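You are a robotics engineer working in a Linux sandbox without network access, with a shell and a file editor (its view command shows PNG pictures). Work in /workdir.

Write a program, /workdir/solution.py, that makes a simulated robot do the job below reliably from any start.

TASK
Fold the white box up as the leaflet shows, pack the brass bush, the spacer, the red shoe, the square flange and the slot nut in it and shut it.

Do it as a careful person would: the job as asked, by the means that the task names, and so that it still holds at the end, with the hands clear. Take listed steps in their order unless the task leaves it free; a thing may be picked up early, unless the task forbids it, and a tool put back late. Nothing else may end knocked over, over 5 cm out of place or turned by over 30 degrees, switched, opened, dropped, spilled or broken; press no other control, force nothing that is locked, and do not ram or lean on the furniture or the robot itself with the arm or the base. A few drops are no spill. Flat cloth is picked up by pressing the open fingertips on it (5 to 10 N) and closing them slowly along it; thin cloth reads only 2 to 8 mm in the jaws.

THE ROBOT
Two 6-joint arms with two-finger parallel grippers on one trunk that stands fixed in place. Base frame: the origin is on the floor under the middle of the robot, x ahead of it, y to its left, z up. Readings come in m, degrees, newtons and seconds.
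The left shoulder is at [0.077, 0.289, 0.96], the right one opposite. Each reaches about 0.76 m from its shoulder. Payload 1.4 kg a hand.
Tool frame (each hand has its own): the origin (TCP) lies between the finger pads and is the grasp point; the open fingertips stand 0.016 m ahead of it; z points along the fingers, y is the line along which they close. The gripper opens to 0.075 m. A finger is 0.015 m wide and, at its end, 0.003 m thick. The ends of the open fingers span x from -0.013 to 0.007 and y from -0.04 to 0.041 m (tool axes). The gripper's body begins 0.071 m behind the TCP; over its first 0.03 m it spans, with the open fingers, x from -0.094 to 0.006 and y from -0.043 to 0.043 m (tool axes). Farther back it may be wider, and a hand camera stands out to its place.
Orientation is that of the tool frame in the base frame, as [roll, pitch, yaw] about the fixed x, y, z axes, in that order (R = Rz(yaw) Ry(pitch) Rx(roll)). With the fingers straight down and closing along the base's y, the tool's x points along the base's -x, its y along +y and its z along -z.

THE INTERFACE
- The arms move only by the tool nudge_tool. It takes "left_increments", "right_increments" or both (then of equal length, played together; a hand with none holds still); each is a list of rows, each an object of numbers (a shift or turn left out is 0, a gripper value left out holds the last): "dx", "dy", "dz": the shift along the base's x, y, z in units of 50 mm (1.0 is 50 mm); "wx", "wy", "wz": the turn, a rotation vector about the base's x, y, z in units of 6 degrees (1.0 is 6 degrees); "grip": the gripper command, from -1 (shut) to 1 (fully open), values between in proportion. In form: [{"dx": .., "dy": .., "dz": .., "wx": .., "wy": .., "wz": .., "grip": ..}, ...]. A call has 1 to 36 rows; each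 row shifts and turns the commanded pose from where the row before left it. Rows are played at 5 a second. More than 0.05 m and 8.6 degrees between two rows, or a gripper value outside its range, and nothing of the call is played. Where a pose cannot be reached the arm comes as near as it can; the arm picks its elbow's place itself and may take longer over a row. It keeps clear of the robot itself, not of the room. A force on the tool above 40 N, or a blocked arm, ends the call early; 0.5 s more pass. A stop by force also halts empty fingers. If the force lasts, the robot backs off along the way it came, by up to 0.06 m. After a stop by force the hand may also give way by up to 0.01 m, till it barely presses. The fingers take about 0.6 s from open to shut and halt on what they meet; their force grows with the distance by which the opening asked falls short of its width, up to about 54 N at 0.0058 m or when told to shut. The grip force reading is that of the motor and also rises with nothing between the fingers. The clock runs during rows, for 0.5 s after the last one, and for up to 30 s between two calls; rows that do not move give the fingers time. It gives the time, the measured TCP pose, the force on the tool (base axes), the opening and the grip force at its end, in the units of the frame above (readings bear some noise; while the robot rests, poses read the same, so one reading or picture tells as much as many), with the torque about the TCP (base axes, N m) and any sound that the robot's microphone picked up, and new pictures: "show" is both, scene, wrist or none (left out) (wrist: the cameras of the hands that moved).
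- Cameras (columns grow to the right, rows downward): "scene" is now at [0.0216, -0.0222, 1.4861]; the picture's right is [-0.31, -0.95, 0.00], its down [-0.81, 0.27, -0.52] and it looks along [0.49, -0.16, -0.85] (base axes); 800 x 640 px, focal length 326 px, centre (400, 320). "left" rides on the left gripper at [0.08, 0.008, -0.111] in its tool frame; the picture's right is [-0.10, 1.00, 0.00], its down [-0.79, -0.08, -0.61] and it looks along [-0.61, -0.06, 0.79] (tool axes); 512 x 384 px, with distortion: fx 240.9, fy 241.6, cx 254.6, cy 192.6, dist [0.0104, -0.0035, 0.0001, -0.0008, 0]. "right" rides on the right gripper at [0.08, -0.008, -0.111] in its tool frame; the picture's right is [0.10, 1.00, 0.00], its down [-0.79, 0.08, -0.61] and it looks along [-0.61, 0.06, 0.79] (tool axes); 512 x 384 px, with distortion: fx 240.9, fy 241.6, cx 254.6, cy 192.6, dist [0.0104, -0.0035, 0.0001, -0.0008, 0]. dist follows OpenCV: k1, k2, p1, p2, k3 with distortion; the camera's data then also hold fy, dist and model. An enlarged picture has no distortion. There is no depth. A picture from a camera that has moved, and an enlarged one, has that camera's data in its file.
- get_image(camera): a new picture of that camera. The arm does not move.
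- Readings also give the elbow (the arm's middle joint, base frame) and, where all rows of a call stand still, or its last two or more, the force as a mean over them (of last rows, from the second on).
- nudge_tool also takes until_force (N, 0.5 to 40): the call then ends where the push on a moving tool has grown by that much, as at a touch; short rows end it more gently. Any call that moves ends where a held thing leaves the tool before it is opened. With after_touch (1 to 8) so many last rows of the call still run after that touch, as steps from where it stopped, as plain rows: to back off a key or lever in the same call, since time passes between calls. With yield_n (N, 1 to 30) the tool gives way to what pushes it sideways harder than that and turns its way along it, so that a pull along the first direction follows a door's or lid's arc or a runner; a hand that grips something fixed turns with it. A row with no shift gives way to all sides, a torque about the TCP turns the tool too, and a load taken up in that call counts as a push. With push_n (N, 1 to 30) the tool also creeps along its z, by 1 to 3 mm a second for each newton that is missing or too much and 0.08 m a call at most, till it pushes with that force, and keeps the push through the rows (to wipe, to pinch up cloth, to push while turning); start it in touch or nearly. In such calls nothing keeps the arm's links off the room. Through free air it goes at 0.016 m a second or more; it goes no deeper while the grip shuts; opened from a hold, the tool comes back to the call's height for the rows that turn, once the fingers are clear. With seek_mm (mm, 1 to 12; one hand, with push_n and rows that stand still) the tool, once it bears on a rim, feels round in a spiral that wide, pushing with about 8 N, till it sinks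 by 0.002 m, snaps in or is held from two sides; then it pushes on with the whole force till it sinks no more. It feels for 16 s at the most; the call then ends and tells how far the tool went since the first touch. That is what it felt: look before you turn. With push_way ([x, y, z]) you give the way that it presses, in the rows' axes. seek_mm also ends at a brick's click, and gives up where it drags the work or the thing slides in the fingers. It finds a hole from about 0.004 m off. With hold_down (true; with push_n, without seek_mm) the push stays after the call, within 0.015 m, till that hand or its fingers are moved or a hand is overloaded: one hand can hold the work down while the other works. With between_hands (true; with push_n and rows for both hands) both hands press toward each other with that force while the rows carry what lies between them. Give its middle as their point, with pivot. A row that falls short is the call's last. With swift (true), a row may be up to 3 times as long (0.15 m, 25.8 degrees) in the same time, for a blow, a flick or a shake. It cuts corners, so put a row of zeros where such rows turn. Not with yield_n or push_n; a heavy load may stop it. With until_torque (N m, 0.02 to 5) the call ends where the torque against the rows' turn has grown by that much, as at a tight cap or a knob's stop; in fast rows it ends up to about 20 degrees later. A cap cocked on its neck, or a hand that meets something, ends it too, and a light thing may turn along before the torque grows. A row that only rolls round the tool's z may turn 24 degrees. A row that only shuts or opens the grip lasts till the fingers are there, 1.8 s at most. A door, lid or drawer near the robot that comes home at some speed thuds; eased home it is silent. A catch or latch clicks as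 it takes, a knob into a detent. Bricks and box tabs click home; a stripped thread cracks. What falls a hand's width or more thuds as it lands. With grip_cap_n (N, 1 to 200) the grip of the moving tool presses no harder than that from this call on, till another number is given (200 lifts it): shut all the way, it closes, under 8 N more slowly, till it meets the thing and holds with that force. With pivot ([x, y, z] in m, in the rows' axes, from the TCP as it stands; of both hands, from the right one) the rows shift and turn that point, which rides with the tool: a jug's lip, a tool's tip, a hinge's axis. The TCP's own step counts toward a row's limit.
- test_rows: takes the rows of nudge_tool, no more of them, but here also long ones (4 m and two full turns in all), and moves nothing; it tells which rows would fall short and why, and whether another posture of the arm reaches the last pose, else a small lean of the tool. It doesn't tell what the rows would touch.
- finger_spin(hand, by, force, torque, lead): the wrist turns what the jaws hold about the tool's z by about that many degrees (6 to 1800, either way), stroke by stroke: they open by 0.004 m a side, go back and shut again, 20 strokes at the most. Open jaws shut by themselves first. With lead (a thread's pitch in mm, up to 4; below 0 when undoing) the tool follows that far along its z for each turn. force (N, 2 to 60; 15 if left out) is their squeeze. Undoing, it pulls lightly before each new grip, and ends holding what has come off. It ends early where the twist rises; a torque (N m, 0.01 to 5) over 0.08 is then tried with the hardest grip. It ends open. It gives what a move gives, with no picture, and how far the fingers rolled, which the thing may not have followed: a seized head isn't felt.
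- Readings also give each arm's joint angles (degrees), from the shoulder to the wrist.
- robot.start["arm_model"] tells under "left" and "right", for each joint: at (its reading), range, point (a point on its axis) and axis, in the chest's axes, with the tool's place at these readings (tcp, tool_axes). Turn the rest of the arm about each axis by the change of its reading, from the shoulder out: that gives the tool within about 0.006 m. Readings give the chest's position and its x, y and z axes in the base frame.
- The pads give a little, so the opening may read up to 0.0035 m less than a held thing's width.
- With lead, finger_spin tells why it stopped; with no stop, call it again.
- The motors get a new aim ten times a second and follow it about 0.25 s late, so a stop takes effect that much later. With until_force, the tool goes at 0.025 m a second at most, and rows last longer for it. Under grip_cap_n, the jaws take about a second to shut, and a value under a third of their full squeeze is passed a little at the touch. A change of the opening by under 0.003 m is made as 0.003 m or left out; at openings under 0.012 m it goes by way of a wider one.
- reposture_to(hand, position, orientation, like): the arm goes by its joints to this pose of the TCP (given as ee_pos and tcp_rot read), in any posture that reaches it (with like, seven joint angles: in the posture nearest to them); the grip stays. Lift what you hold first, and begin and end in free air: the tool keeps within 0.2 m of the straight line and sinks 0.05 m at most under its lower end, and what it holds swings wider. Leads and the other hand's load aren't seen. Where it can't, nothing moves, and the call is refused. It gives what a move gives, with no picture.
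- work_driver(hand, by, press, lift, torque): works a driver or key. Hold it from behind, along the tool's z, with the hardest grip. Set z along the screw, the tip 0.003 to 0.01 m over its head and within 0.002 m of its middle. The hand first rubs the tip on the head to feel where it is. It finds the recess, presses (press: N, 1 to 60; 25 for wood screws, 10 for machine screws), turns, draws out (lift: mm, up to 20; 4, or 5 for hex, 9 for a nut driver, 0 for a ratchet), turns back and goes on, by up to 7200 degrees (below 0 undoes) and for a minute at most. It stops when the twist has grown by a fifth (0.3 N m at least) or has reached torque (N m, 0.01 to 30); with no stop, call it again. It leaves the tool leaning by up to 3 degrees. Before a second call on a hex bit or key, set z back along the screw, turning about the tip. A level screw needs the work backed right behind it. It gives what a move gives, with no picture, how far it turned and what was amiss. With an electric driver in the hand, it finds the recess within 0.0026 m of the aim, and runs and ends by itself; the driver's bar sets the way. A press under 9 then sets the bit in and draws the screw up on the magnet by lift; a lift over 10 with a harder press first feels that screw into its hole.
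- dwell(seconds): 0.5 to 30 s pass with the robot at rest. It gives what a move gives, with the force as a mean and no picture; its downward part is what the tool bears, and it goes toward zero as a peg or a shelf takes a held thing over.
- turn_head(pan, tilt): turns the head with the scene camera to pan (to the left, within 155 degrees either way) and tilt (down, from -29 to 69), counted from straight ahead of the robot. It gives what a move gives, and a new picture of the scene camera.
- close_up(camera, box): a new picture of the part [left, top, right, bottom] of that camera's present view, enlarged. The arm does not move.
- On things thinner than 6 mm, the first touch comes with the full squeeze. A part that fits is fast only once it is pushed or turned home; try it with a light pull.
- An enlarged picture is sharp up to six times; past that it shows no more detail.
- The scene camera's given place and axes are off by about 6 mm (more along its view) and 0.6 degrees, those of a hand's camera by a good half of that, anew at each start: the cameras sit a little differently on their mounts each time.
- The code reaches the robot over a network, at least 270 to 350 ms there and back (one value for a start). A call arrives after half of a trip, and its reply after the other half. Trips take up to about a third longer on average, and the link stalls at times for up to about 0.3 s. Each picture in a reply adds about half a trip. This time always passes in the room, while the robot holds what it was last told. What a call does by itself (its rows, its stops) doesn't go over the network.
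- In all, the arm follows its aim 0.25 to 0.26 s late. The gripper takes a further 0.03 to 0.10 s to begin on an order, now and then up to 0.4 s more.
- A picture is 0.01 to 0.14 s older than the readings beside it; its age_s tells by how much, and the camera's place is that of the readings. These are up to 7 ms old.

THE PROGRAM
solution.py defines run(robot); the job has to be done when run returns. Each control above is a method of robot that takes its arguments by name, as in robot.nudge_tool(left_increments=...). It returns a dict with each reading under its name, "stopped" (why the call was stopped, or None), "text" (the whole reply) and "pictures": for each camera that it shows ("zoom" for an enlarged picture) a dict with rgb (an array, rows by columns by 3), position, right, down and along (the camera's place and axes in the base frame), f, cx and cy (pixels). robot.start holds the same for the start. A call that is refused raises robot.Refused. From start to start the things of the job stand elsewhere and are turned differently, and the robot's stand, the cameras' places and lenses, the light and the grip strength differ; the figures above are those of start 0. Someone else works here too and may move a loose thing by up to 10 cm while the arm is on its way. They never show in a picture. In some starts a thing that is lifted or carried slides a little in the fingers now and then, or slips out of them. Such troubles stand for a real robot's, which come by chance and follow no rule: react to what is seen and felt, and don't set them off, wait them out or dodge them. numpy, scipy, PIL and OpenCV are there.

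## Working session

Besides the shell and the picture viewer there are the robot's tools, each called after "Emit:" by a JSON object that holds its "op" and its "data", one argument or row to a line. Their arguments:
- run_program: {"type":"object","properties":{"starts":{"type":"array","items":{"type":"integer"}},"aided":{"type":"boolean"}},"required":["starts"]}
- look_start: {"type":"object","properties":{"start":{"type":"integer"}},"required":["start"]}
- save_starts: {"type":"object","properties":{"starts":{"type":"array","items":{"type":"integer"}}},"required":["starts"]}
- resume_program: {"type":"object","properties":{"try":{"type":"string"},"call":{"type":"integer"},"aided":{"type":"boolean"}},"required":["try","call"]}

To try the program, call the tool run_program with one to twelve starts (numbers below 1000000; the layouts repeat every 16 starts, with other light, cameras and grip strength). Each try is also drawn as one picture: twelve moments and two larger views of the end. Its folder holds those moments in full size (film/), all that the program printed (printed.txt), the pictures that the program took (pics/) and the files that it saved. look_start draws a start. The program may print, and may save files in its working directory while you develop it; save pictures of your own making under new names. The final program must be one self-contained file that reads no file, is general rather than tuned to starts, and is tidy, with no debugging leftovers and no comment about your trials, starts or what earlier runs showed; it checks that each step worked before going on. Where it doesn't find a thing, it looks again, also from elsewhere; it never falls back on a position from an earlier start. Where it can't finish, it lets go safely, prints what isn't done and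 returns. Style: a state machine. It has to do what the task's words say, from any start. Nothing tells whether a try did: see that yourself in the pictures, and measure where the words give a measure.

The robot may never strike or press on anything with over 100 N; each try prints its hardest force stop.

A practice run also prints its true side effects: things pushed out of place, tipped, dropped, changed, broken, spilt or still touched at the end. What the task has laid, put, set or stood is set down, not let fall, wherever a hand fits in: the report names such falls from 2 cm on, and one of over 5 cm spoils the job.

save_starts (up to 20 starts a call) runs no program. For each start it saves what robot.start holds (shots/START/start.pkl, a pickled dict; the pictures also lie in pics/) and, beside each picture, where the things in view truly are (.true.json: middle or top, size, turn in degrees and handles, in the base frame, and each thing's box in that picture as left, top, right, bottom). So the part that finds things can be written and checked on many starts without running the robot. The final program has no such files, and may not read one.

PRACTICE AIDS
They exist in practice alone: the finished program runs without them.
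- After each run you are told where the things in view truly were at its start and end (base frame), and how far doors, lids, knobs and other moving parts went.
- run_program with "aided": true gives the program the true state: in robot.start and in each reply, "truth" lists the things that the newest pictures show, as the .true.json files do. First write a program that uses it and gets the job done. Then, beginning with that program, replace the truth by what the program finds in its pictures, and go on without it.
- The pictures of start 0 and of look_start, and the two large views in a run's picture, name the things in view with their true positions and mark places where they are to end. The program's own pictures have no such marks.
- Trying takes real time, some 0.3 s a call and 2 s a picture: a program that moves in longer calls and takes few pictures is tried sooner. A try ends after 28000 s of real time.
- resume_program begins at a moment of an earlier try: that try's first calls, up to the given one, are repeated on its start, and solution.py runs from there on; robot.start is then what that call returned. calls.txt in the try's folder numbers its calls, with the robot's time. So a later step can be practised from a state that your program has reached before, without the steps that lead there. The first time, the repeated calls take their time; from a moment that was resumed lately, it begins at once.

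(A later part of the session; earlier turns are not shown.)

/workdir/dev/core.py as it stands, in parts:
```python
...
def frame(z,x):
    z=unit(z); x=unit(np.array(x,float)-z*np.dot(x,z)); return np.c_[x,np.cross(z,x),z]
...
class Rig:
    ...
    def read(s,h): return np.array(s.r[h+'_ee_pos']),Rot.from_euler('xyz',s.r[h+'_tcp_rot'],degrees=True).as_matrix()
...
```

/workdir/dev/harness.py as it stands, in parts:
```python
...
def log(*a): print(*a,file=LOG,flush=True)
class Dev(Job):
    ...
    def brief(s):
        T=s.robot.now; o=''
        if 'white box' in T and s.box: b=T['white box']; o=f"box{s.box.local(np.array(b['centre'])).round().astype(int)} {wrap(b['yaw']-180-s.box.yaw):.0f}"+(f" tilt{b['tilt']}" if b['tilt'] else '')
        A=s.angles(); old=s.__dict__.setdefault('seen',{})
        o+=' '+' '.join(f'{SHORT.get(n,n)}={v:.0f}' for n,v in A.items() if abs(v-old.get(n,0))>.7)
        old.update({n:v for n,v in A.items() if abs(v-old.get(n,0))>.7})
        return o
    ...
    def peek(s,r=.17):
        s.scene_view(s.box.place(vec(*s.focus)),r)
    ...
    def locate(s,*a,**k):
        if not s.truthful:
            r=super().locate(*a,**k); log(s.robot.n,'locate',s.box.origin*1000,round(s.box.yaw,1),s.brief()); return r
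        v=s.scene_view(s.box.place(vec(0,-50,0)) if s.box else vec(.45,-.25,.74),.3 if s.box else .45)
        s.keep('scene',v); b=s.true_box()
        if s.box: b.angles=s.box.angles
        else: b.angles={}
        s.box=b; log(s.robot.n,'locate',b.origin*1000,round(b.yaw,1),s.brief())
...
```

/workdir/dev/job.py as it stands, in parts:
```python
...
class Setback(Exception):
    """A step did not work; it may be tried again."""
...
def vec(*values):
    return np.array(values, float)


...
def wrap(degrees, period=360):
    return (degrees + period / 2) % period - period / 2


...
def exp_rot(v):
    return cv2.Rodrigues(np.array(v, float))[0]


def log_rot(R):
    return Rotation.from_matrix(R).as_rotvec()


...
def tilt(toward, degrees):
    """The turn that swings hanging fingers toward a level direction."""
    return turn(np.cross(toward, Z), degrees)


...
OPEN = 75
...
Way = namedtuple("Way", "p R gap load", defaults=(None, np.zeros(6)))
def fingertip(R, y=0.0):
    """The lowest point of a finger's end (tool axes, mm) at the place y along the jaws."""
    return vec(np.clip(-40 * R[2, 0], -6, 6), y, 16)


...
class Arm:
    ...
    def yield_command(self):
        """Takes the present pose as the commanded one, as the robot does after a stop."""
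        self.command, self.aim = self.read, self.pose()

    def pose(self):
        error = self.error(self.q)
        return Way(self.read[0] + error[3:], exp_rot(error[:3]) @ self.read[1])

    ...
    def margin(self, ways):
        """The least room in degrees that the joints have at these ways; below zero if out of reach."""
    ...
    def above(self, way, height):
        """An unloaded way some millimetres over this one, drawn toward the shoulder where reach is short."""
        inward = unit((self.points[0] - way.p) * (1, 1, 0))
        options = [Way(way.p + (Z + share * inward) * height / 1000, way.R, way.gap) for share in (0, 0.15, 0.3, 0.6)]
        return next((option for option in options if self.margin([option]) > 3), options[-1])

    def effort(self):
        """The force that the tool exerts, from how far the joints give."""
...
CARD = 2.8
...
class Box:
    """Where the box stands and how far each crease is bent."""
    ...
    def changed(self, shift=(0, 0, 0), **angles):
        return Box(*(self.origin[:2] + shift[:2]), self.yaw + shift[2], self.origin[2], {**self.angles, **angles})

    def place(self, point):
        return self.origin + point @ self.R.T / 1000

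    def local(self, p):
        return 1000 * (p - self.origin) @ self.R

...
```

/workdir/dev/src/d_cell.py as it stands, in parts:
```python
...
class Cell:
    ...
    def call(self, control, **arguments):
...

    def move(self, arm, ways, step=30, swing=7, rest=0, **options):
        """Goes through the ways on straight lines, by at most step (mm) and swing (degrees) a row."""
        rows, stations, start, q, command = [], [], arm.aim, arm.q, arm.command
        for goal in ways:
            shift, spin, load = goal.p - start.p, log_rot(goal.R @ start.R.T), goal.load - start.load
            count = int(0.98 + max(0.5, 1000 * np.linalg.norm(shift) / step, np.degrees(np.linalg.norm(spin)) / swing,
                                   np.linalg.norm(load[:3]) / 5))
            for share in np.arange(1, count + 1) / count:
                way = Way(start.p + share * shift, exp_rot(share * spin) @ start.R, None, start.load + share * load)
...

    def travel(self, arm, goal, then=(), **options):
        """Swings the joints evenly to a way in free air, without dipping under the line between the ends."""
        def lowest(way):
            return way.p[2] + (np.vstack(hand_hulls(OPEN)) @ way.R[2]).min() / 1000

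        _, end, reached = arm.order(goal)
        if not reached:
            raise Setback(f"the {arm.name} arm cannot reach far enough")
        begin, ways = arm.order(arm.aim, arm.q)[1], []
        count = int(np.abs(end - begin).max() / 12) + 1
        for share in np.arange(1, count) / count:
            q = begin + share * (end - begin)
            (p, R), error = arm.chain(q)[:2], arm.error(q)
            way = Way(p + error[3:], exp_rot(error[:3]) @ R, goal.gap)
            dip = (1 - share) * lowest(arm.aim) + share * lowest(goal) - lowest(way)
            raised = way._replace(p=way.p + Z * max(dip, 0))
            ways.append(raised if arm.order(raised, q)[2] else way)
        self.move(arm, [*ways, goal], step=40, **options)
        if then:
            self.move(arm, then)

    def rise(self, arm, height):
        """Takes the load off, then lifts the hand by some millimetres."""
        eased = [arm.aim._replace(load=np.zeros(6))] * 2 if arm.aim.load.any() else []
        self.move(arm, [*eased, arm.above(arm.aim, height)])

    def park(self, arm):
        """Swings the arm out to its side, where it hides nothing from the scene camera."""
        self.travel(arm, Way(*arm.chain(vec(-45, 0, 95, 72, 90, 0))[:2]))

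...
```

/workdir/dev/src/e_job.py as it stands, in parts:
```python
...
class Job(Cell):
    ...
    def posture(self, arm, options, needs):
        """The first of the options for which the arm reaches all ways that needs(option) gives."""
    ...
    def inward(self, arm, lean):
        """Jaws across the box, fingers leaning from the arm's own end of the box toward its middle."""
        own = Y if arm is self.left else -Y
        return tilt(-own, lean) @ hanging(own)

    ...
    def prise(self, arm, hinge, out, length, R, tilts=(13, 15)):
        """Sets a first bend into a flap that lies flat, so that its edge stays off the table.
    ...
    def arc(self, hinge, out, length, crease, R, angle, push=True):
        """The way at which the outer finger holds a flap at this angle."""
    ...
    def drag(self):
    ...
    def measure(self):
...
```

```bash
cd /workdir/dev && cat src/e_job.py harness.py build.py fake.py; cat ../solution.py
```

```text
# --------------------------------------------------------------------------------------------- job

class Job(Cell):
    def __init__(self, robot):
        super().__init__(robot)
        self.box = None

    # ---- postures

    def posture(self, arm, options, needs):
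        """The first of the options for which the arm reaches all ways that needs(option) gives."""
        margins = []
        for option in options:
            margins.append(arm.margin(needs(option)))
            if margins[-1] > 12:
                return option
        if max(margins) < 0:
            raise Setback(f"the {arm.name} arm cannot reach the box")
        return options[int(np.argmax(margins))]

    def inward(self, arm, lean):
        """Jaws across the box, fingers leaning from the arm's own end of the box toward its middle."""
        own = Y if arm is self.left else -Y
        return tilt(-own, lean) @ hanging(own)

    def hold(self, arm, x, y):
        """Pins the floor to the table with the shut fingers."""
        def way(R, height, push=0):
            return self.box.way(vec(x, y, height), R, fingertip(R), -push * Z, 0)

        options = [tilt(X, ahead) @ self.inward(arm, lean) for lean in (35, 43, 50) for ahead in (0, 12)]
        R = self.posture(arm, options, lambda R: [way(R, 0), way(R, 90)])
        self.travel(arm, way(R, 90))
        self.move(arm, [way(R, 15), way(R, 8), way(R, CARD - 1, 3), way(R, CARD - 1, 3), way(R, CARD - 1, 20)],
                  grip_cap_n=10)

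    def calibrate(self, arm, spots):
        """Learns the arm's errors from hand camera pictures of the blank."""
        for point, R in spots:
            way = self.box.way(point, R, fingertip(R), gap=OPEN)
            if arm.margin([way]) < 3:
                continue
            self.travel(arm, way, rest=2)
            self.check_hand(arm)

    def check_hand(self, arm):
        view, hand, known = self.hand_view(arm), arm.pose().p, len(arm.views)
        spread = np.repeat([0.08, 0.02], 3) / min(1 + known, 5)
        correction, information, match = view.fit(
            lambda numbers: (self.box, corrected(view.camera, numbers, hand)), spread, known < 4)
        if match > 0.6:
            doubt = 4 * np.linalg.inv(information) + np.diag(np.repeat([0.002, 0.0007], 3) ** 2)
            arm.learn(arm.basis(arm.q) @ arm.errors + correction, np.linalg.cholesky(np.linalg.inv(doubt)).T)
        return correction, match

    # ---- flaps

    def prise(self, arm, hinge, out, length, R, tilts=(13, 15)):
        """Sets a first bend into a flap that lies flat, so that its edge stays off the table.

        One finger stands on the card behind the crease, the other is drawn against the flap's edge, and
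        the hand rocks on the standing finger.
        """
        outer, wide = np.sign(R[:, 1] @ out), length + 18

        def way(rock, gap, push=0, height=CARD - 0.5, jaws=None):
            rocked = tilt(out, rock) @ R
            foot = hinge * (1, 1, 0) - 11 * out + height * Z
            return self.box.way(foot, rocked, fingertip(rocked, -outer * gap / 2), -push * Z, jaws)

        self.travel(arm, arm.above(way(-3, wide, jaws=wide), 80))
        for rock in tilts:
            self.move(arm, [way(-3, wide, height=14), way(-3, wide, height=7), way(-3, wide, 4), way(-3, wide, 4),
                            way(-3, wide, 25)])
            self.move(arm, [way(-3, length + 11, 25, jaws=0)], rest=3, grip_cap_n=18)
            held = arm.gap
            if not length < held < wide - 2:
                raise Setback("the finger missed the flap's edge")
            self.move(arm, [way(rock, held, 25)], swing=4)
            slipped = arm.gap < length - 12
            self.move(arm, [way(rock, wide, 15, jaws=wide)] * 2 + [way(rock, wide), way(rock, wide, height=14)],
                      grip_cap_n=200)
            if slipped:
                raise Setback("the flap's edge slipped off the finger")

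    def arc(self, hinge, out, length, crease, R, angle, push=True):
        """The way at which the outer finger holds a flap at this angle."""
        along, behind = cos(angle) * out + sin(angle) * Z, sin(angle) * out - cos(angle) * Z
        radius = np.interp(angle, (70, 100), (length, length - 12))
        overlap = np.interp(angle, (0, 45, 70, 100), (3, 3, 9, 0))
        point = hinge + radius * along + CARD / 2 * behind - overlap * Z
        point[2] = max(point[2], 0.3)
        bending = crease_moment(angle, crease) / radius
        force = -np.interp(angle, (15, 40), (6, 4)) * out if angle < 80 else -bending * behind
        return self.box.way(point, R, fingertip(R, np.sign(R[:, 1] @ out) * OPEN / 2), force * push, OPEN)

    def sweep(self, arm, hinge, out, length, crease, R, angles):
        """Gets the outer finger behind the raised edge of a flap and takes it through the angles."""
        tip, start = fingertip(R, np.sign(R[:, 1] @ out) * OPEN / 2), hinge * (1, 1, 0) + (length + 6) * out
        self.move(arm, [self.box.way(start + height * Z, R, tip, gap=OPEN) for height in (20, 20, 6, 0, 0)])
        self.move(arm, [self.arc(hinge, out, length, crease, R, angle) for angle in angles], step=15, rest=1)

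    def crease(self, arm, name, length, crease, peak, options, hinge=None):
        """Bends a flap that lies flat to the peak angle and lets it spring back."""
        out, hinge = PANELS[name].out, PANELS[name].hinge if hinge is None else hinge

        def needs(R):
            middle = hinge + length / 2 * out
            return [self.box.way(middle + height * Z, tilt(out, rock) @ R, fingertip(R))
                    for rock, height in ((-10, 20), (15, 10))]

        R = self.posture(arm, options, needs)
        self.prise(arm, hinge, out, length, R)
        R = tilt(out, -8) @ R
        self.sweep(arm, hinge, out, length, crease, R, np.r_[0, np.arange(10, peak, 12), peak, peak])
        self.move(arm, [self.arc(hinge, out, length + 4, crease, R, angle, False)
                        for angle in np.linspace(peak - 10, set_after(peak) - 15, 5)])
        self.rise(arm, 55)
        self.box.angles[name] = set_after(peak)

    def fold_ear(self, arm, side, end, peak):
        """Takes an ear round with one finger, then pinches it against its side to set the crease."""
        name, lean = f"{side} {end} ear", self.box.angles[side]
        outward, hinge, flat = PANELS[side].out, PANELS[name].hinge, PANELS[name].out
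        root = hinge + 27 * (cos(lean) * outward + sin(lean) * Z)
        inward = cos(lean) * Z - sin(lean) * outward

        def way(R, angle, gap, clear=0, height=0):
            along, behind = cos(angle) * flat + sin(angle) * inward, sin(angle) * flat - cos(angle) * inward
            point = root + 34 * along + (clear + 3 + 4 * sin(angle)) * behind + height * Z
            return self.box.way(point, R, fingertip(R, -np.sign(R[:, 1] @ outward) * gap / 2), gap=gap)

        def pinch(R, gap):
            return self.box.way(root - 34 * flat - max(gap - 6, 0) / 2 * outward, R, fingertip(R), gap=gap)

        options = [tilt(X, ahead) @ self.inward(arm, lean) for ahead in (0, 10, 20) for lean in (40, 30, 50)]
        R = self.posture(arm, options, lambda R: [way(R, 0, 0, 22, 50), way(R, 0, 0, 22), pinch(R, 0), way(R, 90, 70, 10, 50)])
        self.travel(arm, way(R, 0, 0, 22, 50), grip_cap_n=200)
        self.move(arm, [way(R, 0, 0, 22)] * 2 + [way(R, angle, 0) for angle in range(0, 61, 15)]
                  + [way(R, 70, gap) for gap in (18, 36, 54, 70, 70)] + [way(R, angle, 70) for angle in (85, 100, 115, 130, 140)], step=15)
        gap = CARD + 40 * np.tan(np.radians(180 - peak)) if peak < 170 else 0
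        self.move(arm, [pinch(R, gap)], rest=4, grip_cap_n=12)
        self.move(arm, [way(R, angle, 70) for angle in (150, 135, 120, 100, 80)], grip_cap_n=200)
        self.rise(arm, 55)
        self.box.angles[name] = set_after(peak)

    # ---- states

    def survey(self):
        for arm in self.arms:
            self.park(arm)
        self.face(vec(0.45, -0.1, 0.74))
        self.locate()
        self.calibrate(self.right, [(vec(x, y, 110), turn(Z, yaw) @ tilt(X, lean) @ hanging(-X))
                                    for x, y, yaw, lean in ((-60, -120, 0, 0), (-60, -60, 50, 15), (-90, -40, -30, 15))])
        self.park(self.right)
        return self.drag

    def drag(self):
        goal = self.goal
        for _ in range(4):
            box, arm = self.box, self.right
            if np.linalg.norm(goal.origin - box.origin) < 0.012 and abs(goal.yaw - box.yaw) < 4:
                return self.measure
            R = tilt(X, 12) @ hanging(-X)
            tip, spot = fingertip(R), vec(0, -10, CARD - 1)
            self.travel(arm, box.way(spot + 80 * Z, R, tip, gap=OPEN))
            ways = [box.way(spot + 10 * Z, R, tip), box.way(spot, R, tip, -3 * Z), box.way(spot, R, tip, -8 * Z)]
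            shift = np.r_[(goal.origin - box.origin)[:2], goal.yaw - box.yaw]
            for share in np.linspace(0, 1, 8):
                now = box.changed(share * shift)
                ways.append(now.way(spot, R, tip, -8 * Z + 5 * unit(goal.origin - box.origin) @ now.R))
            self.move(arm, ways + [goal.way(spot, R, tip, -8 * Z)] * 2, step=15)
            self.rise(arm, 80)
            self.park(arm)
            self.locate()
        return self.measure

    def measure(self):
        self.calibrate(self.right, [(vec(x, y, z), R) for x, y, z, R in (
            (0, -230, 90, self.inward(self.right, 0)), (-90, -200, 80, tilt(-X, 10) @ self.inward(self.right, 5)),
            (-90, -60, 110, self.inward(self.right, 20)), (90, -60, 110, tilt(X, 12) @ self.inward(self.right, 25)),
            (0, -270, 90, tilt(-Y, -15) @ tilt(X, 15) @ hanging(-X)))])
        self.park(self.right)
        self.calibrate(self.left, [(vec(x, y, z), R) for x, y, z, R in (
            (-40, 140, 110, tilt(-Y, 10) @ tilt(X, 15) @ hanging(-X)), (-90, 130, 100, self.inward(self.left, 10)),
            (0, 100, 110, self.inward(self.left, 25)), (90, 110, 110, tilt(X, 20) @ self.inward(self.left, 25)),
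            (0, 80, 100, tilt(-Y, 35) @ tilt(X, 15) @ hanging(-X)), (-60, 40, 100, turn(Z, 40) @ self.inward(self.left, 25)),
            (0, 150, 80, tilt(X, 25) @ hanging(-X)))])
        return self.fold_sides

    def fold_sides(self):
        self.hold(self.left, 0, 55)
        for side in ("far", "near"):
            options = [self.inward(self.right, lean) for lean in (20, 30, 38, 45)]
            hinge = PANELS[side].hinge - 35 * Y
            self.crease(self.right, side, 49.2, 157, 130, options, hinge)
        self.rise(self.left, 80)
        return self.fold_front_ears

    def fold_front_ears(self):
        self.locate()
        self.hold(self.right, 0, -45)
        for side in ("far", "near"):
            self.fold_ear(self.left, side, "front", 152)
        return self.crease_inner

    def crease_inner(self):
        self.locate()
        options = [tilt(X, lean) @ hanging(-X) for lean in (15, 22, 30, 38)]
        self.crease(self.left, "inner", 46.3, 167, 172, options)
        self.box.angles.update(top=45, inner=42)
        return self.roll_front

    def roll_front(self):
        self.locate()
        arm, hinge = self.left, PANELS["front"].hinge

        def way(base, slant, gap, height, y=83.5, push=4, jaws=None):
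            R = tilt(-Y, slant) @ base
            return self.box.way(vec(0, y, height), R, fingertip(R, np.sign(R[:, 1] @ Y) * gap / 2), -push * Y,
                                gap if jaws is None else jaws)

        options = [tilt(X, lean) @ hanging(-X) for lean in (10, 18, 26, 34)]
        base = self.posture(arm, options, lambda R: [way(R, 30, OPEN, 0, 140), way(R, 45, OPEN, 44), way(R, 0, 10, 20), way(R, 0, 30, 80)])
        self.travel(arm, way(base, 30, OPEN, 65, 150, 0))
        self.move(arm, [way(base, 30, OPEN, height, 146, 0) for height in (20, 6, 0, 0)])
        self.move(arm, [self.arc(hinge, Y, 52, 174, tilt(-Y, 30 + angle / 6) @ base, angle) for angle in range(0, 71, 10)]
                  + [way(base, 45, OPEN, 44, 88), way(base, 45, OPEN, 43)], step=15)
        self.move(arm, [way(base, 45, gap, 43) for gap in (68, 61, 54)])
        self.move(arm, [way(base, *values) for values in ((35, 50, 41), (20, 44, 35), (10, 40, 28), (0, 36, 22))], swing=5)
        self.move(arm, [way(base, 0, gap, 20, push=2) for gap in (30, 24, 18)])
        self.move(arm, [way(base, 0, 10, 20, 83, 0, 0)], rest=4, grip_cap_n=25)
        self.move(arm, [way(base, 0, 30, 20, 93, 0)], rest=2, grip_cap_n=200)
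        self.rise(arm, 60)
        self.box.angles.update(front=90, top=90, inner=90, far=90, near=90, **{"far front ear": 90, "near front ear": 90})
        return self.fold_back_ears

    def fold_back_ears(self):
        return None


def run(robot):
    job = Job(robot)
    state = job.survey
    while state:
        state = state()
"""Development harness: checkpoints, truth log, optional truth in place of vision."""
import sys,pickle,os,traceback,time
sys.path.insert(0,'/workdir/dev')
exec(open('/workdir/dev/build.py').read())
import job
from job import *
np.set_printoptions(precision=1,suppress=True,linewidth=200)
TRUE={'front wall':'front','wall top':'top','inner wall':'inner','back wall':'back','lid':'lid','left side':'far','right side':'near','left front ear':'far front ear','right front ear':'near front ear','left back ear':'far back ear','right back ear':'near back ear','left lid wing':'far wing','right lid wing':'near wing','tuck flap':'tuck'}
SHORT={'far front ear':'fF','near front ear':'nF','far back ear':'fB','near back ear':'nB','far wing':'fW','near wing':'nW'}
class Tap:
    def __init__(s,robot,n=0): s.r=robot; s.n=n; s.start=robot.start; s.Refused=robot.Refused; s.T={}; s.last=robot.start; s.shots=[]; s.note(robot.start)
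    def note(s,r):
        s.now={x['name'].replace('white box ',''):x for x in r.get('truth') or []}; s.T.update(s.now)
    def __getattr__(s,k):
        def f(**a):
            r=getattr(s.r,k)(**a); s.n+=1; s.note(r)
            if 'left_ee_pos' in r: s.last=r
            return r
        return f
LOG=None
def log(*a): print(*a,file=LOG,flush=True)
class Dev(Job):
    truthful=True
    def angles(s,fresh=True):
        T=s.robot.now if fresh else s.robot.T
        return {TRUE.get(n,n):t['now'] for n,t in T.items() if 'now' in t}
    def true_box(s):
        T=s.robot.T; b=T['white box']; yaw=wrap(b['yaw']-180); now=s.robot.now
        P=[(PANELS[TRUE[n]].hinge[:2]*([1,1]),np.array(now[n]['pivot'][:2])) for n in('front wall','back wall','left side','right side') if n in now]
        if len(P)>1:
            a=np.array([p for p,_ in P]); c=np.array([p for _,p in P])*1000; a0=a-a.mean(0); c0=c-c.mean(0)
            y=np.degrees(np.arctan2((a0[:,0]*c0[:,1]-a0[:,1]*c0[:,0]).sum(),(a0*c0).sum())); yaw=yaw+np.clip(y-yaw,-.5,.5)*.7
        return Box(*b['centre'][:2],yaw,.74,s.angles(False))
    def brief(s):
        T=s.robot.now; o=''
        if 'white box' in T and s.box: b=T['white box']; o=f"box{s.box.local(np.array(b['centre'])).round().astype(int)} {wrap(b['yaw']-180-s.box.yaw):.0f}"+(f" tilt{b['tilt']}" if b['tilt'] else '')
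        A=s.angles(); old=s.__dict__.setdefault('seen',{})
        o+=' '+' '.join(f'{SHORT.get(n,n)}={v:.0f}' for n,v in A.items() if abs(v-old.get(n,0))>.7)
        old.update({n:v for n,v in A.items() if abs(v-old.get(n,0))>.7})
        return o
    def move(s,arm,ways,**k):
        try: super().move(arm,ways,**k)
        finally:
            f=sys._getframe(1)
            if f.f_code.co_name=='travel' and s.quiet: return
            p=arm.pose(); b=s.box or Box(0,0,0,.74); snd=s.robot.last.get('sound') or s.robot.last.get('sounds') or ''
            log(s.robot.n,f'{f.f_code.co_name}:{f.f_lineno}',arm.name[0],b.local(p.p+p.R@[0,0,.016]).round().astype(int),f'g{arm.gap:.1f}','F',(arm.effort()@b.R).round().astype(int),s.brief(),snd)
            if s.film and s.box and f.f_code.co_name in s.film: s.peek()
    def peek(s,r=.17):
        s.scene_view(s.box.place(vec(*s.focus)),r)
    def keep(s,kind,v):
        s.robot.shots.append(dict(n=s.robot.n,kind=kind,cam=v.camera,hidden=v.hidden,T=dict(s.robot.T),now=list(s.robot.now),box=s.box and (s.box.origin,s.box.yaw,dict(s.box.angles))))
    def locate(s,*a,**k):
        if not s.truthful:
            r=super().locate(*a,**k); log(s.robot.n,'locate',s.box.origin*1000,round(s.box.yaw,1),s.brief()); return r
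        v=s.scene_view(s.box.place(vec(0,-50,0)) if s.box else vec(.45,-.25,.74),.3 if s.box else .45)
        s.keep('scene',v); b=s.true_box()
        if s.box: b.angles=s.box.angles
        else: b.angles={}
        s.box=b; log(s.robot.n,'locate',b.origin*1000,round(b.yaw,1),s.brief())
    def check_hand(s,arm):
        x,m=super().check_hand(arm); log(s.robot.n,'hand',arm.name[0],np.degrees(x[:3]),x[3:]*1000,round(m,2)); return x,m
def run(robot,resume=None,stop=None,film=(),focus=(0,30,20),truthful=True,quiet=True,goal=(.44,-.12,2),cls=None):
    global LOG
    LOG=open('log.txt','w'); saves={}; cls=cls or Dev
    if resume:
        saves=pickle.load(open(f'/workdir/runs/{resume[0]}/saves.pkl','rb')); saves={k:v for k,v in saves.items() if k<=resume[1]}
        name,blob=saves[resume[1]]; j=cls.__new__(cls); j.__dict__.update(pickle.loads(blob)); T=j.robot; j.robot=Tap(robot,resume[1]); j.robot.T={**T,**j.robot.T}
    else:
        j=cls(Tap(robot)); name='survey'; j.goal=Box(*goal,.74)
    j.film,j.focus,j.truthful,j.quiet=film,focus,truthful,quiet
    try:
        while name:
            saves[j.robot.n]=(name,pickle.dumps({**j.__dict__,'robot':j.robot.T})); log('==',name,j.robot.n,j.robot.last.get('time_s'))
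            if name==stop: break
            nxt=getattr(j,name)(); name=nxt and nxt.__name__
    except Setback as e: log('SETBACK',e); print('SETBACK',e)
    except Exception: log(traceback.format_exc()); print('EXCEPTION')
    finally:
        if j.box: j.peek(); log('end',j.angles())
        pickle.dump(saves,open('saves.pkl','wb')); pickle.dump(j.robot.shots,open('shots.pkl','wb'))
import glob
src=''.join(open(f).read() for f in sorted(glob.glob('/workdir/dev/src/*.py')))
open('/workdir/dev/job.py','w').write(src)
"""Kinematic stand-in for the robot: checks reach offline."""
import sys; sys.path.insert(0,'/workdir/dev')
import harness; from harness import *
class Fake:
    class Refused(Exception): pass
    def __init__(s,n=12):
        s.start=pickle.load(open(f'/workdir/shots/{n}/start.pkl','rb')); s.r={k:v for k,v in s.start.items() if k!='pictures'}
        s.arm={h:Arm(h,s.start) for h in('left','right')}; s.cmd={h:a.read for h,a in s.arm.items()}; s.rows=0
    def nudge_tool(s,**k):
        for h,a in s.arm.items():
            for row in k.get(h+'_increments',[]):
                d=np.array([row.get(x,0) for x in('dx','dy','dz','wx','wy','wz')]); p,R=s.cmd[h]; s.rows+=1
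                assert np.linalg.norm(d[:3])<=1 and np.linalg.norm(d[3:])*6<=8.6
                s.cmd[h]=p,R=p+d[:3]*.05,exp_rot(np.radians(d[3:]*6))@R
                a.q,ok=a.solve(p,R,a.q)
                if not ok: log('   command out of reach',h,a.q)
                if 'grip' in row and not(row['grip']==-1 and k.get('grip_cap_n')==18): s.r[h+'_finger_gap']=(row['grip']+1)/2*.075
                elif 'grip' in row: s.r[h+'_finger_gap']-=.007
            p,R=s.cmd[h]; s.r.update({h+'_ee_pos':p,h+'_tcp_rot':Rotation.from_matrix(R).as_euler('xyz',degrees=True),h+'_joint angles':np.insert(a.q,2,0)})
        s.r['time_s']=s.rows/5
        return dict(s.r)
class Dry(Dev):
    def locate(s,*a,**k): s.box=s.goal.changed(**(s.box.angles if s.box else {}))
    def face(s,p): pass
    def peek(s): pass
    def check_hand(s,arm): log('view',arm.name)
    def posture(s,arm,options,needs):
        o=super().posture(arm,options,needs); log('   posture',sys._getframe(1).f_code.co_name,arm.name,[i for i,x in enumerate(options) if x is o],round(arm.margin(needs(o)))); return o
if __name__=='__main__':
    os.chdir('/workdir/tmp')
    for g in eval(sys.argv[1]):
        harness.run(Fake(),goal=g,cls=Dry); print(g); os.system("grep -E 'posture|SETBACK|reach|Error|line' log.txt | awk '{printf \"%s;\", $0}' | sed 's/   posture//g'; echo; grep -c view log.txt; grep == log.txt | tail -1")
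import sys; sys.path.insert(0,'/workdir/dev')
import harness
def run(robot): harness.run(robot,goal=(.415,-.12,2),stop='fold_front_ears')
```

```bash
cd /workdir && cat runs/023_start12/log.txt; ls runs/023_start12 runs/023_start12/pics | head -80
```

```text
== survey 0 0.0
4 locate [ 477. -137.  740.] -15.0 box[0 0 1] 0 
6 hand r [ 0.1  0.6 -0.7] [ 2.4 -1.5 -2.4] 0.97
8 hand r [-0.3  0.2 -0.3] [-1.2 -0.3  0. ] 0.99
10 hand r [ 0.2 -0.1 -0.1] [-2.5 -4.  -0.5] 0.99
== drag 11 29.4
13 drag:741 r [-47  -6   3] g75.2 F [-2  0 -5] box[-41   1   1] 5  
14 rise:530 r [-58  -9  81] g75.2 F [0 0 4] box[-42   1   1] 5  
16 locate [ 437. -125.  740.] -10.0 box[0 0 1] 0 
18 drag:741 r [-12  -7   3] g74.8 F [ 0  0 -8] box[-12   3   1] 3  
19 rise:530 r [-14  -9  83] g75.2 F [0 0 1] box[-12   3   1] 3  
21 locate [ 426. -120.  740.] -7.0 box[0 0 1] 0 
23 drag:741 r [-3 -9  3] g74.8 F [ 0  0 -7] box[-1 -1  1] 0  
24 rise:530 r [ -4 -11  83] g75.2 F [0 0 1] box[-1 -1  1] 0  
26 locate [ 425. -121.  740.] -7.0 box[0 0 1] 0 
28 drag:741 r [ -4 -10   3] g74.8 F [ 0  0 -8] box[-1  1  1] 0  
29 rise:530 r [-4 -8 81] g75.2 F [ 0 -1  4] box[-1  1  1] 0  
31 locate [ 424. -120.  740.] -7.0 box[0 0 1] 0 
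== measure 31 88.8
33 hand r [ 0.3 -0.3 -0.6] [-0.4  1.2  0.2] 0.97
35 hand r [ 0.2 -0.4 -0.5] [ 1.7 -0.6  0.9] 0.97
37 hand r [-0.4  0.  -0.3] [-0.3  1.7  0.5] 0.99
39 hand r [-0.1 -0.1 -0.3] [0.3 0.4 1. ] 0.99
41 hand r [-0.1 -0.4 -0.2] [ 0.2  0.7 -1.9] 0.98
44 hand l [ 0.5 -2.9 -0.2] [-1.1 -4.7  0.7] 1.0
46 hand l [-0.1 -0.7  0.4] [-0.4 -1.1 -0.4] 0.99
48 hand l [0.2 0.1 0. ] [-0.5  0.4 -1.4] 0.97
50 hand l [ 0.2 -0.1 -0.3] [-3.6 -1.4  0.2] 0.98
52 hand l [ 0.  -0.4  0. ] [-0.9 -1.1 -1.3] 1.0
54 hand l [ 0.1 -0.1  0.2] [ 1.2 -0.9  0.2] 0.99
56 hand l [-0.1  0.4 -0.2] [-0.9  0.3 -0.9] 0.99
== fold_sides 56 146.6
58 hold:602 l [-3 55  0] g0.0 F [  0   1 -16] box[0 0 1] 0  
60 prise:641 r [109 -34  -1] g66.4 F [  3   0 -21] box[ 0 -1  1] 0  
61 prise:643 r [107 -33  -1] g57.2 F [  3   0 -21] box[ 0 -1  1] 0  
62 prise:647 r [100 -32   5] g55.2 F [  1  -1 -18] box[ 0 -1  1] 0 far=19 
63 prise:649 r [108 -31  23] g66.8 F [ 0  1 -1] box[ 0 -1  1] 0 far=3 
64 prise:641 r [109 -33  -1] g66.4 F [  3   0 -21] box[ 0 -1  1] 0  
65 prise:643 r [108 -32  -1] g56.0 F [  3   0 -21] box[ 0 -1  1] 0  
66 prise:647 r [100 -32   5] g52.0 F [ -1  -1 -15] box[ 0 -1  1] 0 far=24 
67 prise:649 r [109 -30  24] g67.2 F [0 0 0] box[ 0 -1  1] 0 far=6 
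68 sweep:668 r [105 -29  11] g75.2 F [ 0  1 -5] box[ 1 -1  1] 0  
69 sweep:669 r [ 25 -29  38] g75.2 F [-5  0 -4] box[ 0 -1  1] 0 far=128 
70 crease:684 r [ 82 -29  49] g75.2 F [ 0  1 -4] box[ 0 -1  1] 0 far=67 
71 rise:530 r [ 81 -29 100] g75.2 F [0 0 1] box[ 0 -1  1] 0  
73 prise:641 r [-121  -36   -1] g66.8 F [ -3   1 -22] box[ 0 -2  1] 0  
74 prise:643 r [-113  -35   -1] g52.0 F [ -3   1 -21] box[ 0 -2  1] 0  
75 prise:647 r [-108  -33    9] g47.2 F [  0   0 -17] box[ 0 -2  1] 0 near=18 
76 prise:649 r [-110  -29   25] g67.6 F [ 0  0 -3] box[ 0 -2  1] 0 near=2 
77 prise:641 r [-121  -36   -1] g67.2 F [ -2   1 -25] box[ 0 -2  1] 0  
78 prise:643 r [-114  -35   -1] g52.4 F [ -3   1 -20] box[ 0 -2  1] 0  
79 prise:647 r [-108  -34    9] g46.8 F [  0   0 -17] box[ 0 -2  1] 0 near=22 
80 prise:649 r [-110  -29   26] g66.8 F [ 0  0 -2] box[ 0 -2  1] 0 near=4 
81 sweep:668 r [-106  -29   10] g74.8 F [  4   2 -15] box[ 0 -2  1] 0  
82 sweep:669 r [-12 -29  44] g74.8 F [ 3  1 -8] box[ 1 -2  1] 0 near=6 
83 crease:684 r [-83 -29  49] g74.8 F [  4   2 -14] box[ 1 -2  1] 0  
84 rise:530 r [-84 -29 103] g74.8 F [ 2  1 -7] box[ 1 -2  1] 0  
85 rise:530 l [ 1 52 81] g0.0 F [-1  1  4] box[ 1 -2  1] 0  
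== fold_front_ears 85 223.0
end {'front': 0.1, 'top': -0.0, 'near': 6.5, 'far front ear': -0.0, 'inner': -0.0, 'far': 66.9, 'near back ear': 0.2, 'near front ear': 0.0, 'back': 0.0}
runs/023_start12:
calls.txt
film
film.png
log.txt
pics
printed.txt
saves.pkl
shots.pkl
solution.py

runs/023_start12/pics:
000_left.json
000_left.png
000_right.json
000_right.png
000_scene.json
000_scene.png
004_scene.json
004_scene.png
005_zoom.json
005_zoom.png
007_right.json
007_right.png
010_right.json
010_right.png
013_right.json
013_right.png
022_zoom.json
022_zoom.png
029_zoom.json
029_zoom.png
036_zoom.json
036_zoom.png
043_zoom.json
043_zoom.png
046_right.json
046_right.png
048_right.json
048_right.png
051_right.json
051_right.png
053_right.json
053_right.png
056_right.json
056_right.png
060_left.json
060_left.png
062_left.json
062_left.png
065_left.json
065_left.png
067_left.json
067_left.png
070_left.json
070_left.png
072_left.json
072_left.png
075_left.json
075_left.png
112_zoom.json
112_zoom.png
```

View /workdir/start0/pics/000_scene.png

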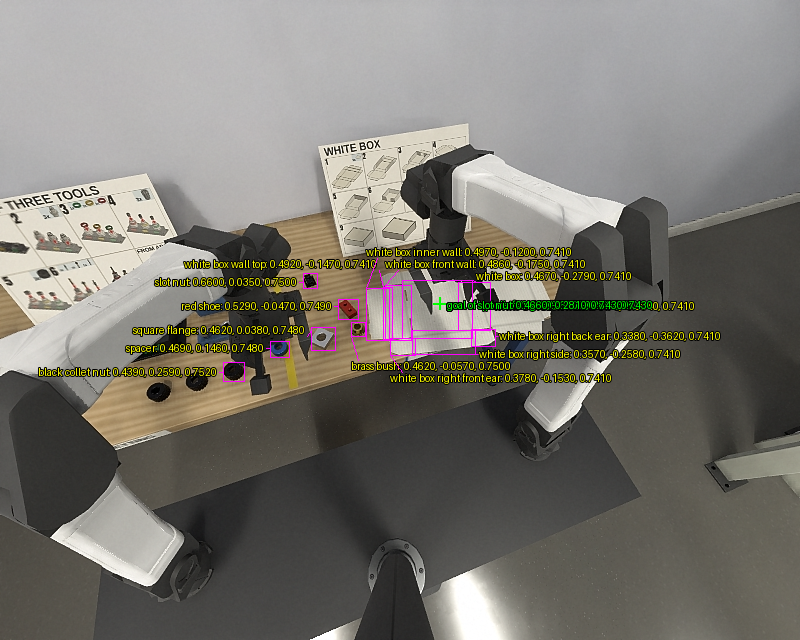

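```bash
cd /workdir/dev && cat runs 2>/dev/null; cat ../runs/023_start12/printed.txt | tail -5; python - <<'E'
import re
s=open('src/d_cell.py').read()
old=s[s.index('    def move(self, arm, ways'):s.index('    def travel(')]
new='''    def plan(self, arm, ways, step=30, swing=7):
        """Rows that go through the ways on straight lines, by at most step (mm) and swing (degrees) each."""
        rows, start, q, command = [], arm.aim, arm.q, arm.command
        for goal in ways:
            shift, spin, load = goal.p - start.p, log_rot(goal.R @ start.R.T), goal.load - start.load
            count = int(0.98 + max(0.5, 1000 * np.linalg.norm(shift) / step, np.degrees(np.linalg.norm(spin)) / swing,
                                   np.linalg.norm(load[:3]) / 5))
            for share in np.arange(1, count + 1) / count:
                way = Way(start.p + share * shift, exp_rot(share * spin) @ start.R, None, start.load + share * load)
                order, q, reached = arm.order(way, q)
                if not reached:
                    raise Setback(f"the {arm.name} arm cannot reach far enough")
                delta = np.r_[(order[0] - command[0]) / 0.05, np.degrees(log_rot(order[1] @ command[1].T)) / 6]
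                parts = int(1.02 + max(np.linalg.norm(delta[:3]), np.linalg.norm(delta[3:]) / 1.4))
                row = dict(zip(("dx", "dy", "dz", "wx", "wy", "wz"), map(float, delta / parts)))
                if goal.gap is not None:
                    row["grip"] = float(np.clip(2 * goal.gap / OPEN - 1, -1, 1))
                command = order
                rows += [row] * parts
            start = goal
        return rows, command, start._replace(gap=None)

    def play(self, plans, rest=0, **options):
        """Plays the plans of one or both arms together, then some rows of rest."""
        length = max(len(rows) for rows, _, _ in plans.values()) + rest
        padded = {arm.name + "_increments": rows + [{}] * (length - len(rows)) for arm, (rows, _, _) in plans.items()}
        for first in range(0, length, 36):
            reply = self.call("nudge_tool", **{key: rows[first:first + 36] for key, rows in padded.items()}, **options)
            trouble = reply["stopped"] or next((f"{key}: {reply[key]}" for key in reply if "reach" in key), None)
            if trouble:
                for arm in plans:
                    arm.yield_command()
                raise Setback(f"a move was stopped ({trouble})")
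        for arm, (_, command, aim) in plans.items():
            arm.command, arm.aim = command, aim

    def move(self, arm, ways, step=30, swing=7, **options):
        self.play({arm: self.plan(arm, ways, step, swing)}, **options)

'''
s=s.replace(old,new); open('src/d_cell.py','w').write(s)

s=open('src/e_job.py').read()
old=s[s.index('    def drag(self):'):s.index('    def measure(self):')]
new='''    def drag(self):
        for _ in range(3):
            if np.linalg.norm(self.goal.origin - self.box.origin) < 0.01 and abs(self.goal.yaw - self.box.yaw) < 3:
                break
            self.slide(self.goal, {self.left: vec(0, 60, CARD - 1), self.right: vec(0, -160, CARD - 1)})
            self.locate()
        return self.measure

'''
s=s.replace(old,new)
s=s.replace('''    # ---- flaps
''','''    def slide(self, goal, spots):
        """Drags the box to a goal with one shut hand standing on each of two spots."""
        start, tips = self.box, {}
        shift = np.r_[(goal.origin - start.origin)[:2], goal.yaw - start.yaw]

        def way(arm, R, point, force=np.zeros(3)):
            return Box(0, 0, 0, start.origin[2]).way(1000 * (point - start.origin[2] * Z), R, fingertip(R), force, 0)

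        for arm, spot in spots.items():
            here, there = start.place(spot), goal.place(spot)
            options = [tilt(X, ahead) @ self.inward(arm, lean) for lean in (15, 25, 35) for ahead in (10, 20, 0)]
            tips[arm] = R = self.posture(arm, options, lambda R: [way(arm, R, here + 0.07 * Z), way(arm, R, there)])
            self.travel(arm, way(arm, R, here + 0.07 * Z), grip_cap_n=10)
            self.move(arm, [way(arm, R, here + 0.012 * Z), way(arm, R, here, -2 * Z), way(arm, R, here, -5 * Z)])

        def miss(arm):
            hand = arm.pose()
            return (goal.place(spots[arm]) - hand.p - hand.R @ fingertip(hand.R) / 1000) * (1, 1, 0)

        count = int(max(np.linalg.norm(miss(arm)) for arm in spots) / 0.012) + 2
        for pull, shares in ((5, np.linspace(0, 1, count)), (7, [1]), (9, [1]), (11, [1])):
            misses = {arm: miss(arm) for arm in spots}
            if max(map(np.linalg.norm, misses.values())) < 0.005:
                break
            self.play({arm: self.plan(arm, [
                way(arm, tips[arm], start.changed(share * shift).place(spot),
                    pull * misses[arm] / max(np.linalg.norm(misses[arm]), 0.008) - 5 * Z) for share in shares])
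                for arm, spot in spots.items()}, rest=2)
        for arm in spots:
            self.rise(arm, 70)
        for arm in spots:
            self.park(arm)

    # ---- flaps
''')
old=s[s.index('    def prise('):s.index('    def arc(')]
new='''    def prise(self, arm, hinge, out, length, R):
        """Sets a first bend into a flap that lies flat, so that its edge stays off the table.

        One finger stands on the card behind the crease, the other is drawn against the flap's edge, and
        the hand rocks on the standing finger.
        """
        outer, wide = np.sign(R[:, 1] @ out), length + 18

        def way(rock, gap, push=0, height=CARD - 0.5, jaws=None):
            rocked = tilt(out, rock) @ R
            foot = hinge * (1, 1, 0) - 11 * out + height * Z
            return self.box.way(foot, rocked, fingertip(rocked, -outer * gap / 2), -push * Z, jaws)

        rock = next((rock for rock in (28, 24, 20, 17) if arm.margin([way(rock, length + 11)]) > 3), 14)
        self.travel(arm, arm.above(way(-3, wide, jaws=wide), 80))
        for _ in range(1 if rock > 20 else 2):
            self.move(arm, [way(-3, wide, height=14), way(-3, wide, height=7), way(-3, wide, 4), way(-3, wide, 4),
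                            way(-3, wide, 25)])
            self.move(arm, [way(-3, length + 11, 25, jaws=0)], rest=3, grip_cap_n=18)
            held = arm.gap
            if not length < held < wide - 2:
                raise Setback("the finger missed the flap's edge")
            self.move(arm, [way(rock, held, 25)], swing=4)
            slipped = arm.gap < length - 25
            self.move(arm, [way(rock, wide, 15, jaws=wide)] * 2 + [way(rock, wide), way(rock, wide, height=14)],
                      grip_cap_n=200)
            if slipped:
                raise Setback("the flap's edge slipped off the finger")

'''
s=s.replace(old,new)
s=s.replace("point[2] = max(point[2], 0.3)","point[2] = max(point[2], self.ground(point))")
s=s.replace("for height in (20, 20, 6, 0, 0)])","for height in (20, 20, 6, ground, ground)])")
s=s.replace("""        self.move(arm, [self.box.way(start + height * Z""","""        ground = self.ground(start - 10 * out)
        self.move(arm, [self.box.way(start + height * Z""")
s=s.replace('''    # ---- postures
''','''    def ground(self, point):
        """How low a finger can go at a point of the box frame."""
        return 0.0 if self.box.place(point)[0] > self.edge - 0.015 else -4.0

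    # ---- postures
''')
s=s.replace("overlap = np.interp(angle, (0, 45, 70, 100), (3, 3, 9, 0))","overlap = np.interp(angle, (0, 45, 70, 100), (5, 4, 9, 0))")
open('src/e_job.py','w').write(s)
h=open('harness.py').read()
old=h[h.index('    def move(s,arm'):h.index('    def peek(')]
new='''    def play(s,plans,**k):
        try: super().play(plans,**k)
        finally:
            f=sys._getframe(1)
            if f.f_code.co_name=='move': f=f.f_back
            if not(f.f_code.co_name in('travel','rise') and s.quiet):
              for arm in plans:
                p=arm.pose(); b=s.box or Box(0,0,0,.74); snd=s.robot.last.get('sound') or s.robot.last.get('sounds') or ''
                log(s.robot.n,f'{f.f_code.co_name}:{f.f_lineno}',arm.name[0],b.local(p.p+p.R@[0,0,.016]).round().astype(int),f'g{arm.gap:.1f}','F',(arm.effort()@b.R).round().astype(int),s.brief(),snd)
              if s.film and s.box and f.f_code.co_name in s.film: s.peek()
'''
h=h.replace(old,new).replace("j.goal=Box(*goal,.74)","j.goal=Box(*goal,.74); j.edge=edge").replace("cls=None):","cls=None,edge=.35):")
h=h.replace("""o=f"box{s.box.local(np.array(b['centre'])).round().astype(int)} {wrap(b['yaw']-180-s.box.yaw):.0f}"+""","""d=s.box.local(np.array(b['centre'])).round().astype(int); y=wrap(b['yaw']-180-s.box.yaw); o=(f"box{d} {y:.0f}" if abs(d).max()>1 or abs(y)>1 else '')+""")
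open('harness.py','w').write(h)
E
grep -n "sound" ../runs/0*/printed.txt | head -3; python fake.py "[(.415,-.12,2)]"
cat > ../solution.py <<'E'
import sys; sys.path.insert(0,'/workdir/dev')
import harness
def run(robot): harness.run(robot,goal=(.415,-.12,2),stop='crease_inner',film=('fold_ear',))
E
```

```text
 hold left [0] 57; crease right [1] 16; crease right [0] 30; hold right [0] 39; fold_ear left [0] 34; fold_ear left [0] 44; crease left [0] 37; roll_front left [0] 21;
15
== fold_back_ears 70 129.4
(0.415, -0.12, 2)
```

Emit:
{"op": "run_program", "data": {
  "starts": [12],
  "aided": true
}}

```text
start 12: the program ran to its end; ended at 294 s after 113 calls; force stops 0; side effects: sample box is still touched; picture: runs/024_start12/film.png
truly, at the start (base frame, m): white box middle [0.477, -0.137, 0.741], turned 165.0 degrees; brass bush middle [0.665, 0.299, 0.75], turned 50.0 degrees; white box inside top [0.476, -0.139, 0.743], turned 165.0 degrees; spacer middle [0.622, 0.19, 0.748], turned -124.0 degrees; red shoe middle [0.548, 0.212, 0.749], turned 56.0 degrees; square flange middle [0.462, 0.211, 0.748], turned -67.0 degrees; slot nut middle [0.403, 0.3, 0.75], turned 87.0 degrees; white box right side middle [0.369, -0.108, 0.741], turned to -0.0 degrees (shut 90.0, open 0.0); white box right front ear middle [0.397, -0.004, 0.741], turned to -0.0 degrees (shut 90.0, open 0.0); white box right back ear middle [0.342, -0.21, 0.741], turned to 0.0 degrees (shut 90.0, open 0.0); white box front wall middle [0.504, -0.034, 0.741], turned to -0.0 degrees (shut 90.0, open 0.0); white box back wall middle [0.449, -0.24, 0.741], turned to -0.0 degrees (shut 90.0, open 0.0); white box wall top middle [0.512, -0.007, 0.741], turned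 to -0.0 degrees (shut 90.0, open 0.0); white box inner wall middle [0.519, 0.019, 0.741], turned to -0.0 degrees (shut 90.0, open 0.0); white box right lid wing middle [0.325, -0.314, 0.741], turned to 0.0 degrees (shut 90.0, open 0.0); black collet nut middle [0.439, 0.459, 0.752], turned 0.0 degrees
truly, at the end (base frame, m): white box middle [0.415, -0.124, 0.741], turned 175.0 degrees; brass bush middle [0.665, 0.299, 0.75], turned 50.0 degrees; white box inside top [0.414, -0.125, 0.743], turned 175.0 degrees; spacer middle [0.622, 0.19, 0.748], turned -124.0 degrees; red shoe middle [0.548, 0.212, 0.749], turned 56.0 degrees; square flange middle [0.462, 0.211, 0.748], turned -67.0 degrees; slot nut middle [0.403, 0.3, 0.75], turned 87.0 degrees; white box back wall middle [0.406, -0.23, 0.741], turned to 0.2 degrees (shut 90.0, open 0.0); white box right front ear middle [0.313, -0.007, 0.747], turned to 0.0 degrees (shut 90.0, open 0.0); white box left side middle [0.512, -0.132, 0.763], turned to 62.3 degrees (shut 90.0, open 0.0); white box left back ear middle [0.503, -0.237, 0.763], turned to 0.1 degrees (shut 90.0, open 0.0); white box right side middle [0.304, -0.115, 0.747], turned to 12.5 degrees (shut 90.0, open 0.0); white box right back ear middle [0.296, -0.22, 0.747], turned to 0.3 degrees (shut 90.0, open 0.0); white box front wall middle [0.423, -0.018, 0.742], turned to 0.0 degrees (shut 90.0, open 0.0); white box wall top middle [0.425, 0.01, 0.742], turned to -0.0 degrees (shut 90.0, open 0.0); white box left front ear middle [0.494, -0.045, 0.776], turned to 76.3 degrees (shut 90.0, open 0.0)
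truly, parts that move: white box right side turns from 90 (shut) to 0 (open) degrees: -0 at the start, -0 to 34 on the way, 12.5 at the end; white box right front ear turns from 90 (shut) to 0 (open) degrees: -0 at the start, -0 to -0 on the way, 0 at the end; white box right back ear turns from 90 (shut) to 0 (open) degrees: 0 at the start, 0 to 0.3 on the way, 0.3 at the end; white box front wall turns from 90 (shut) to 0 (open) degrees: -0 at the start, -0 to 0.1 on the way, 0 at the end; white box back wall turns from 90 (shut) to 0 (open) degrees: -0 at the start, -0.1 to 0.2 on the way, 0.2 at the end; white box wall top turns from 90 (shut) to 0 (open) degrees: -0 at the start, -0 to -0 on the way, -0 at the end; white box inner wall turns from 90 (shut) to 0 (open) degrees: -0 at the start, -0 to -0 on the way, -0 at the end; white box right lid wing turns from 90 (shut) to 0 (open) degrees: 0 at the start, 0 to 0 on the way, 0 at the end
```

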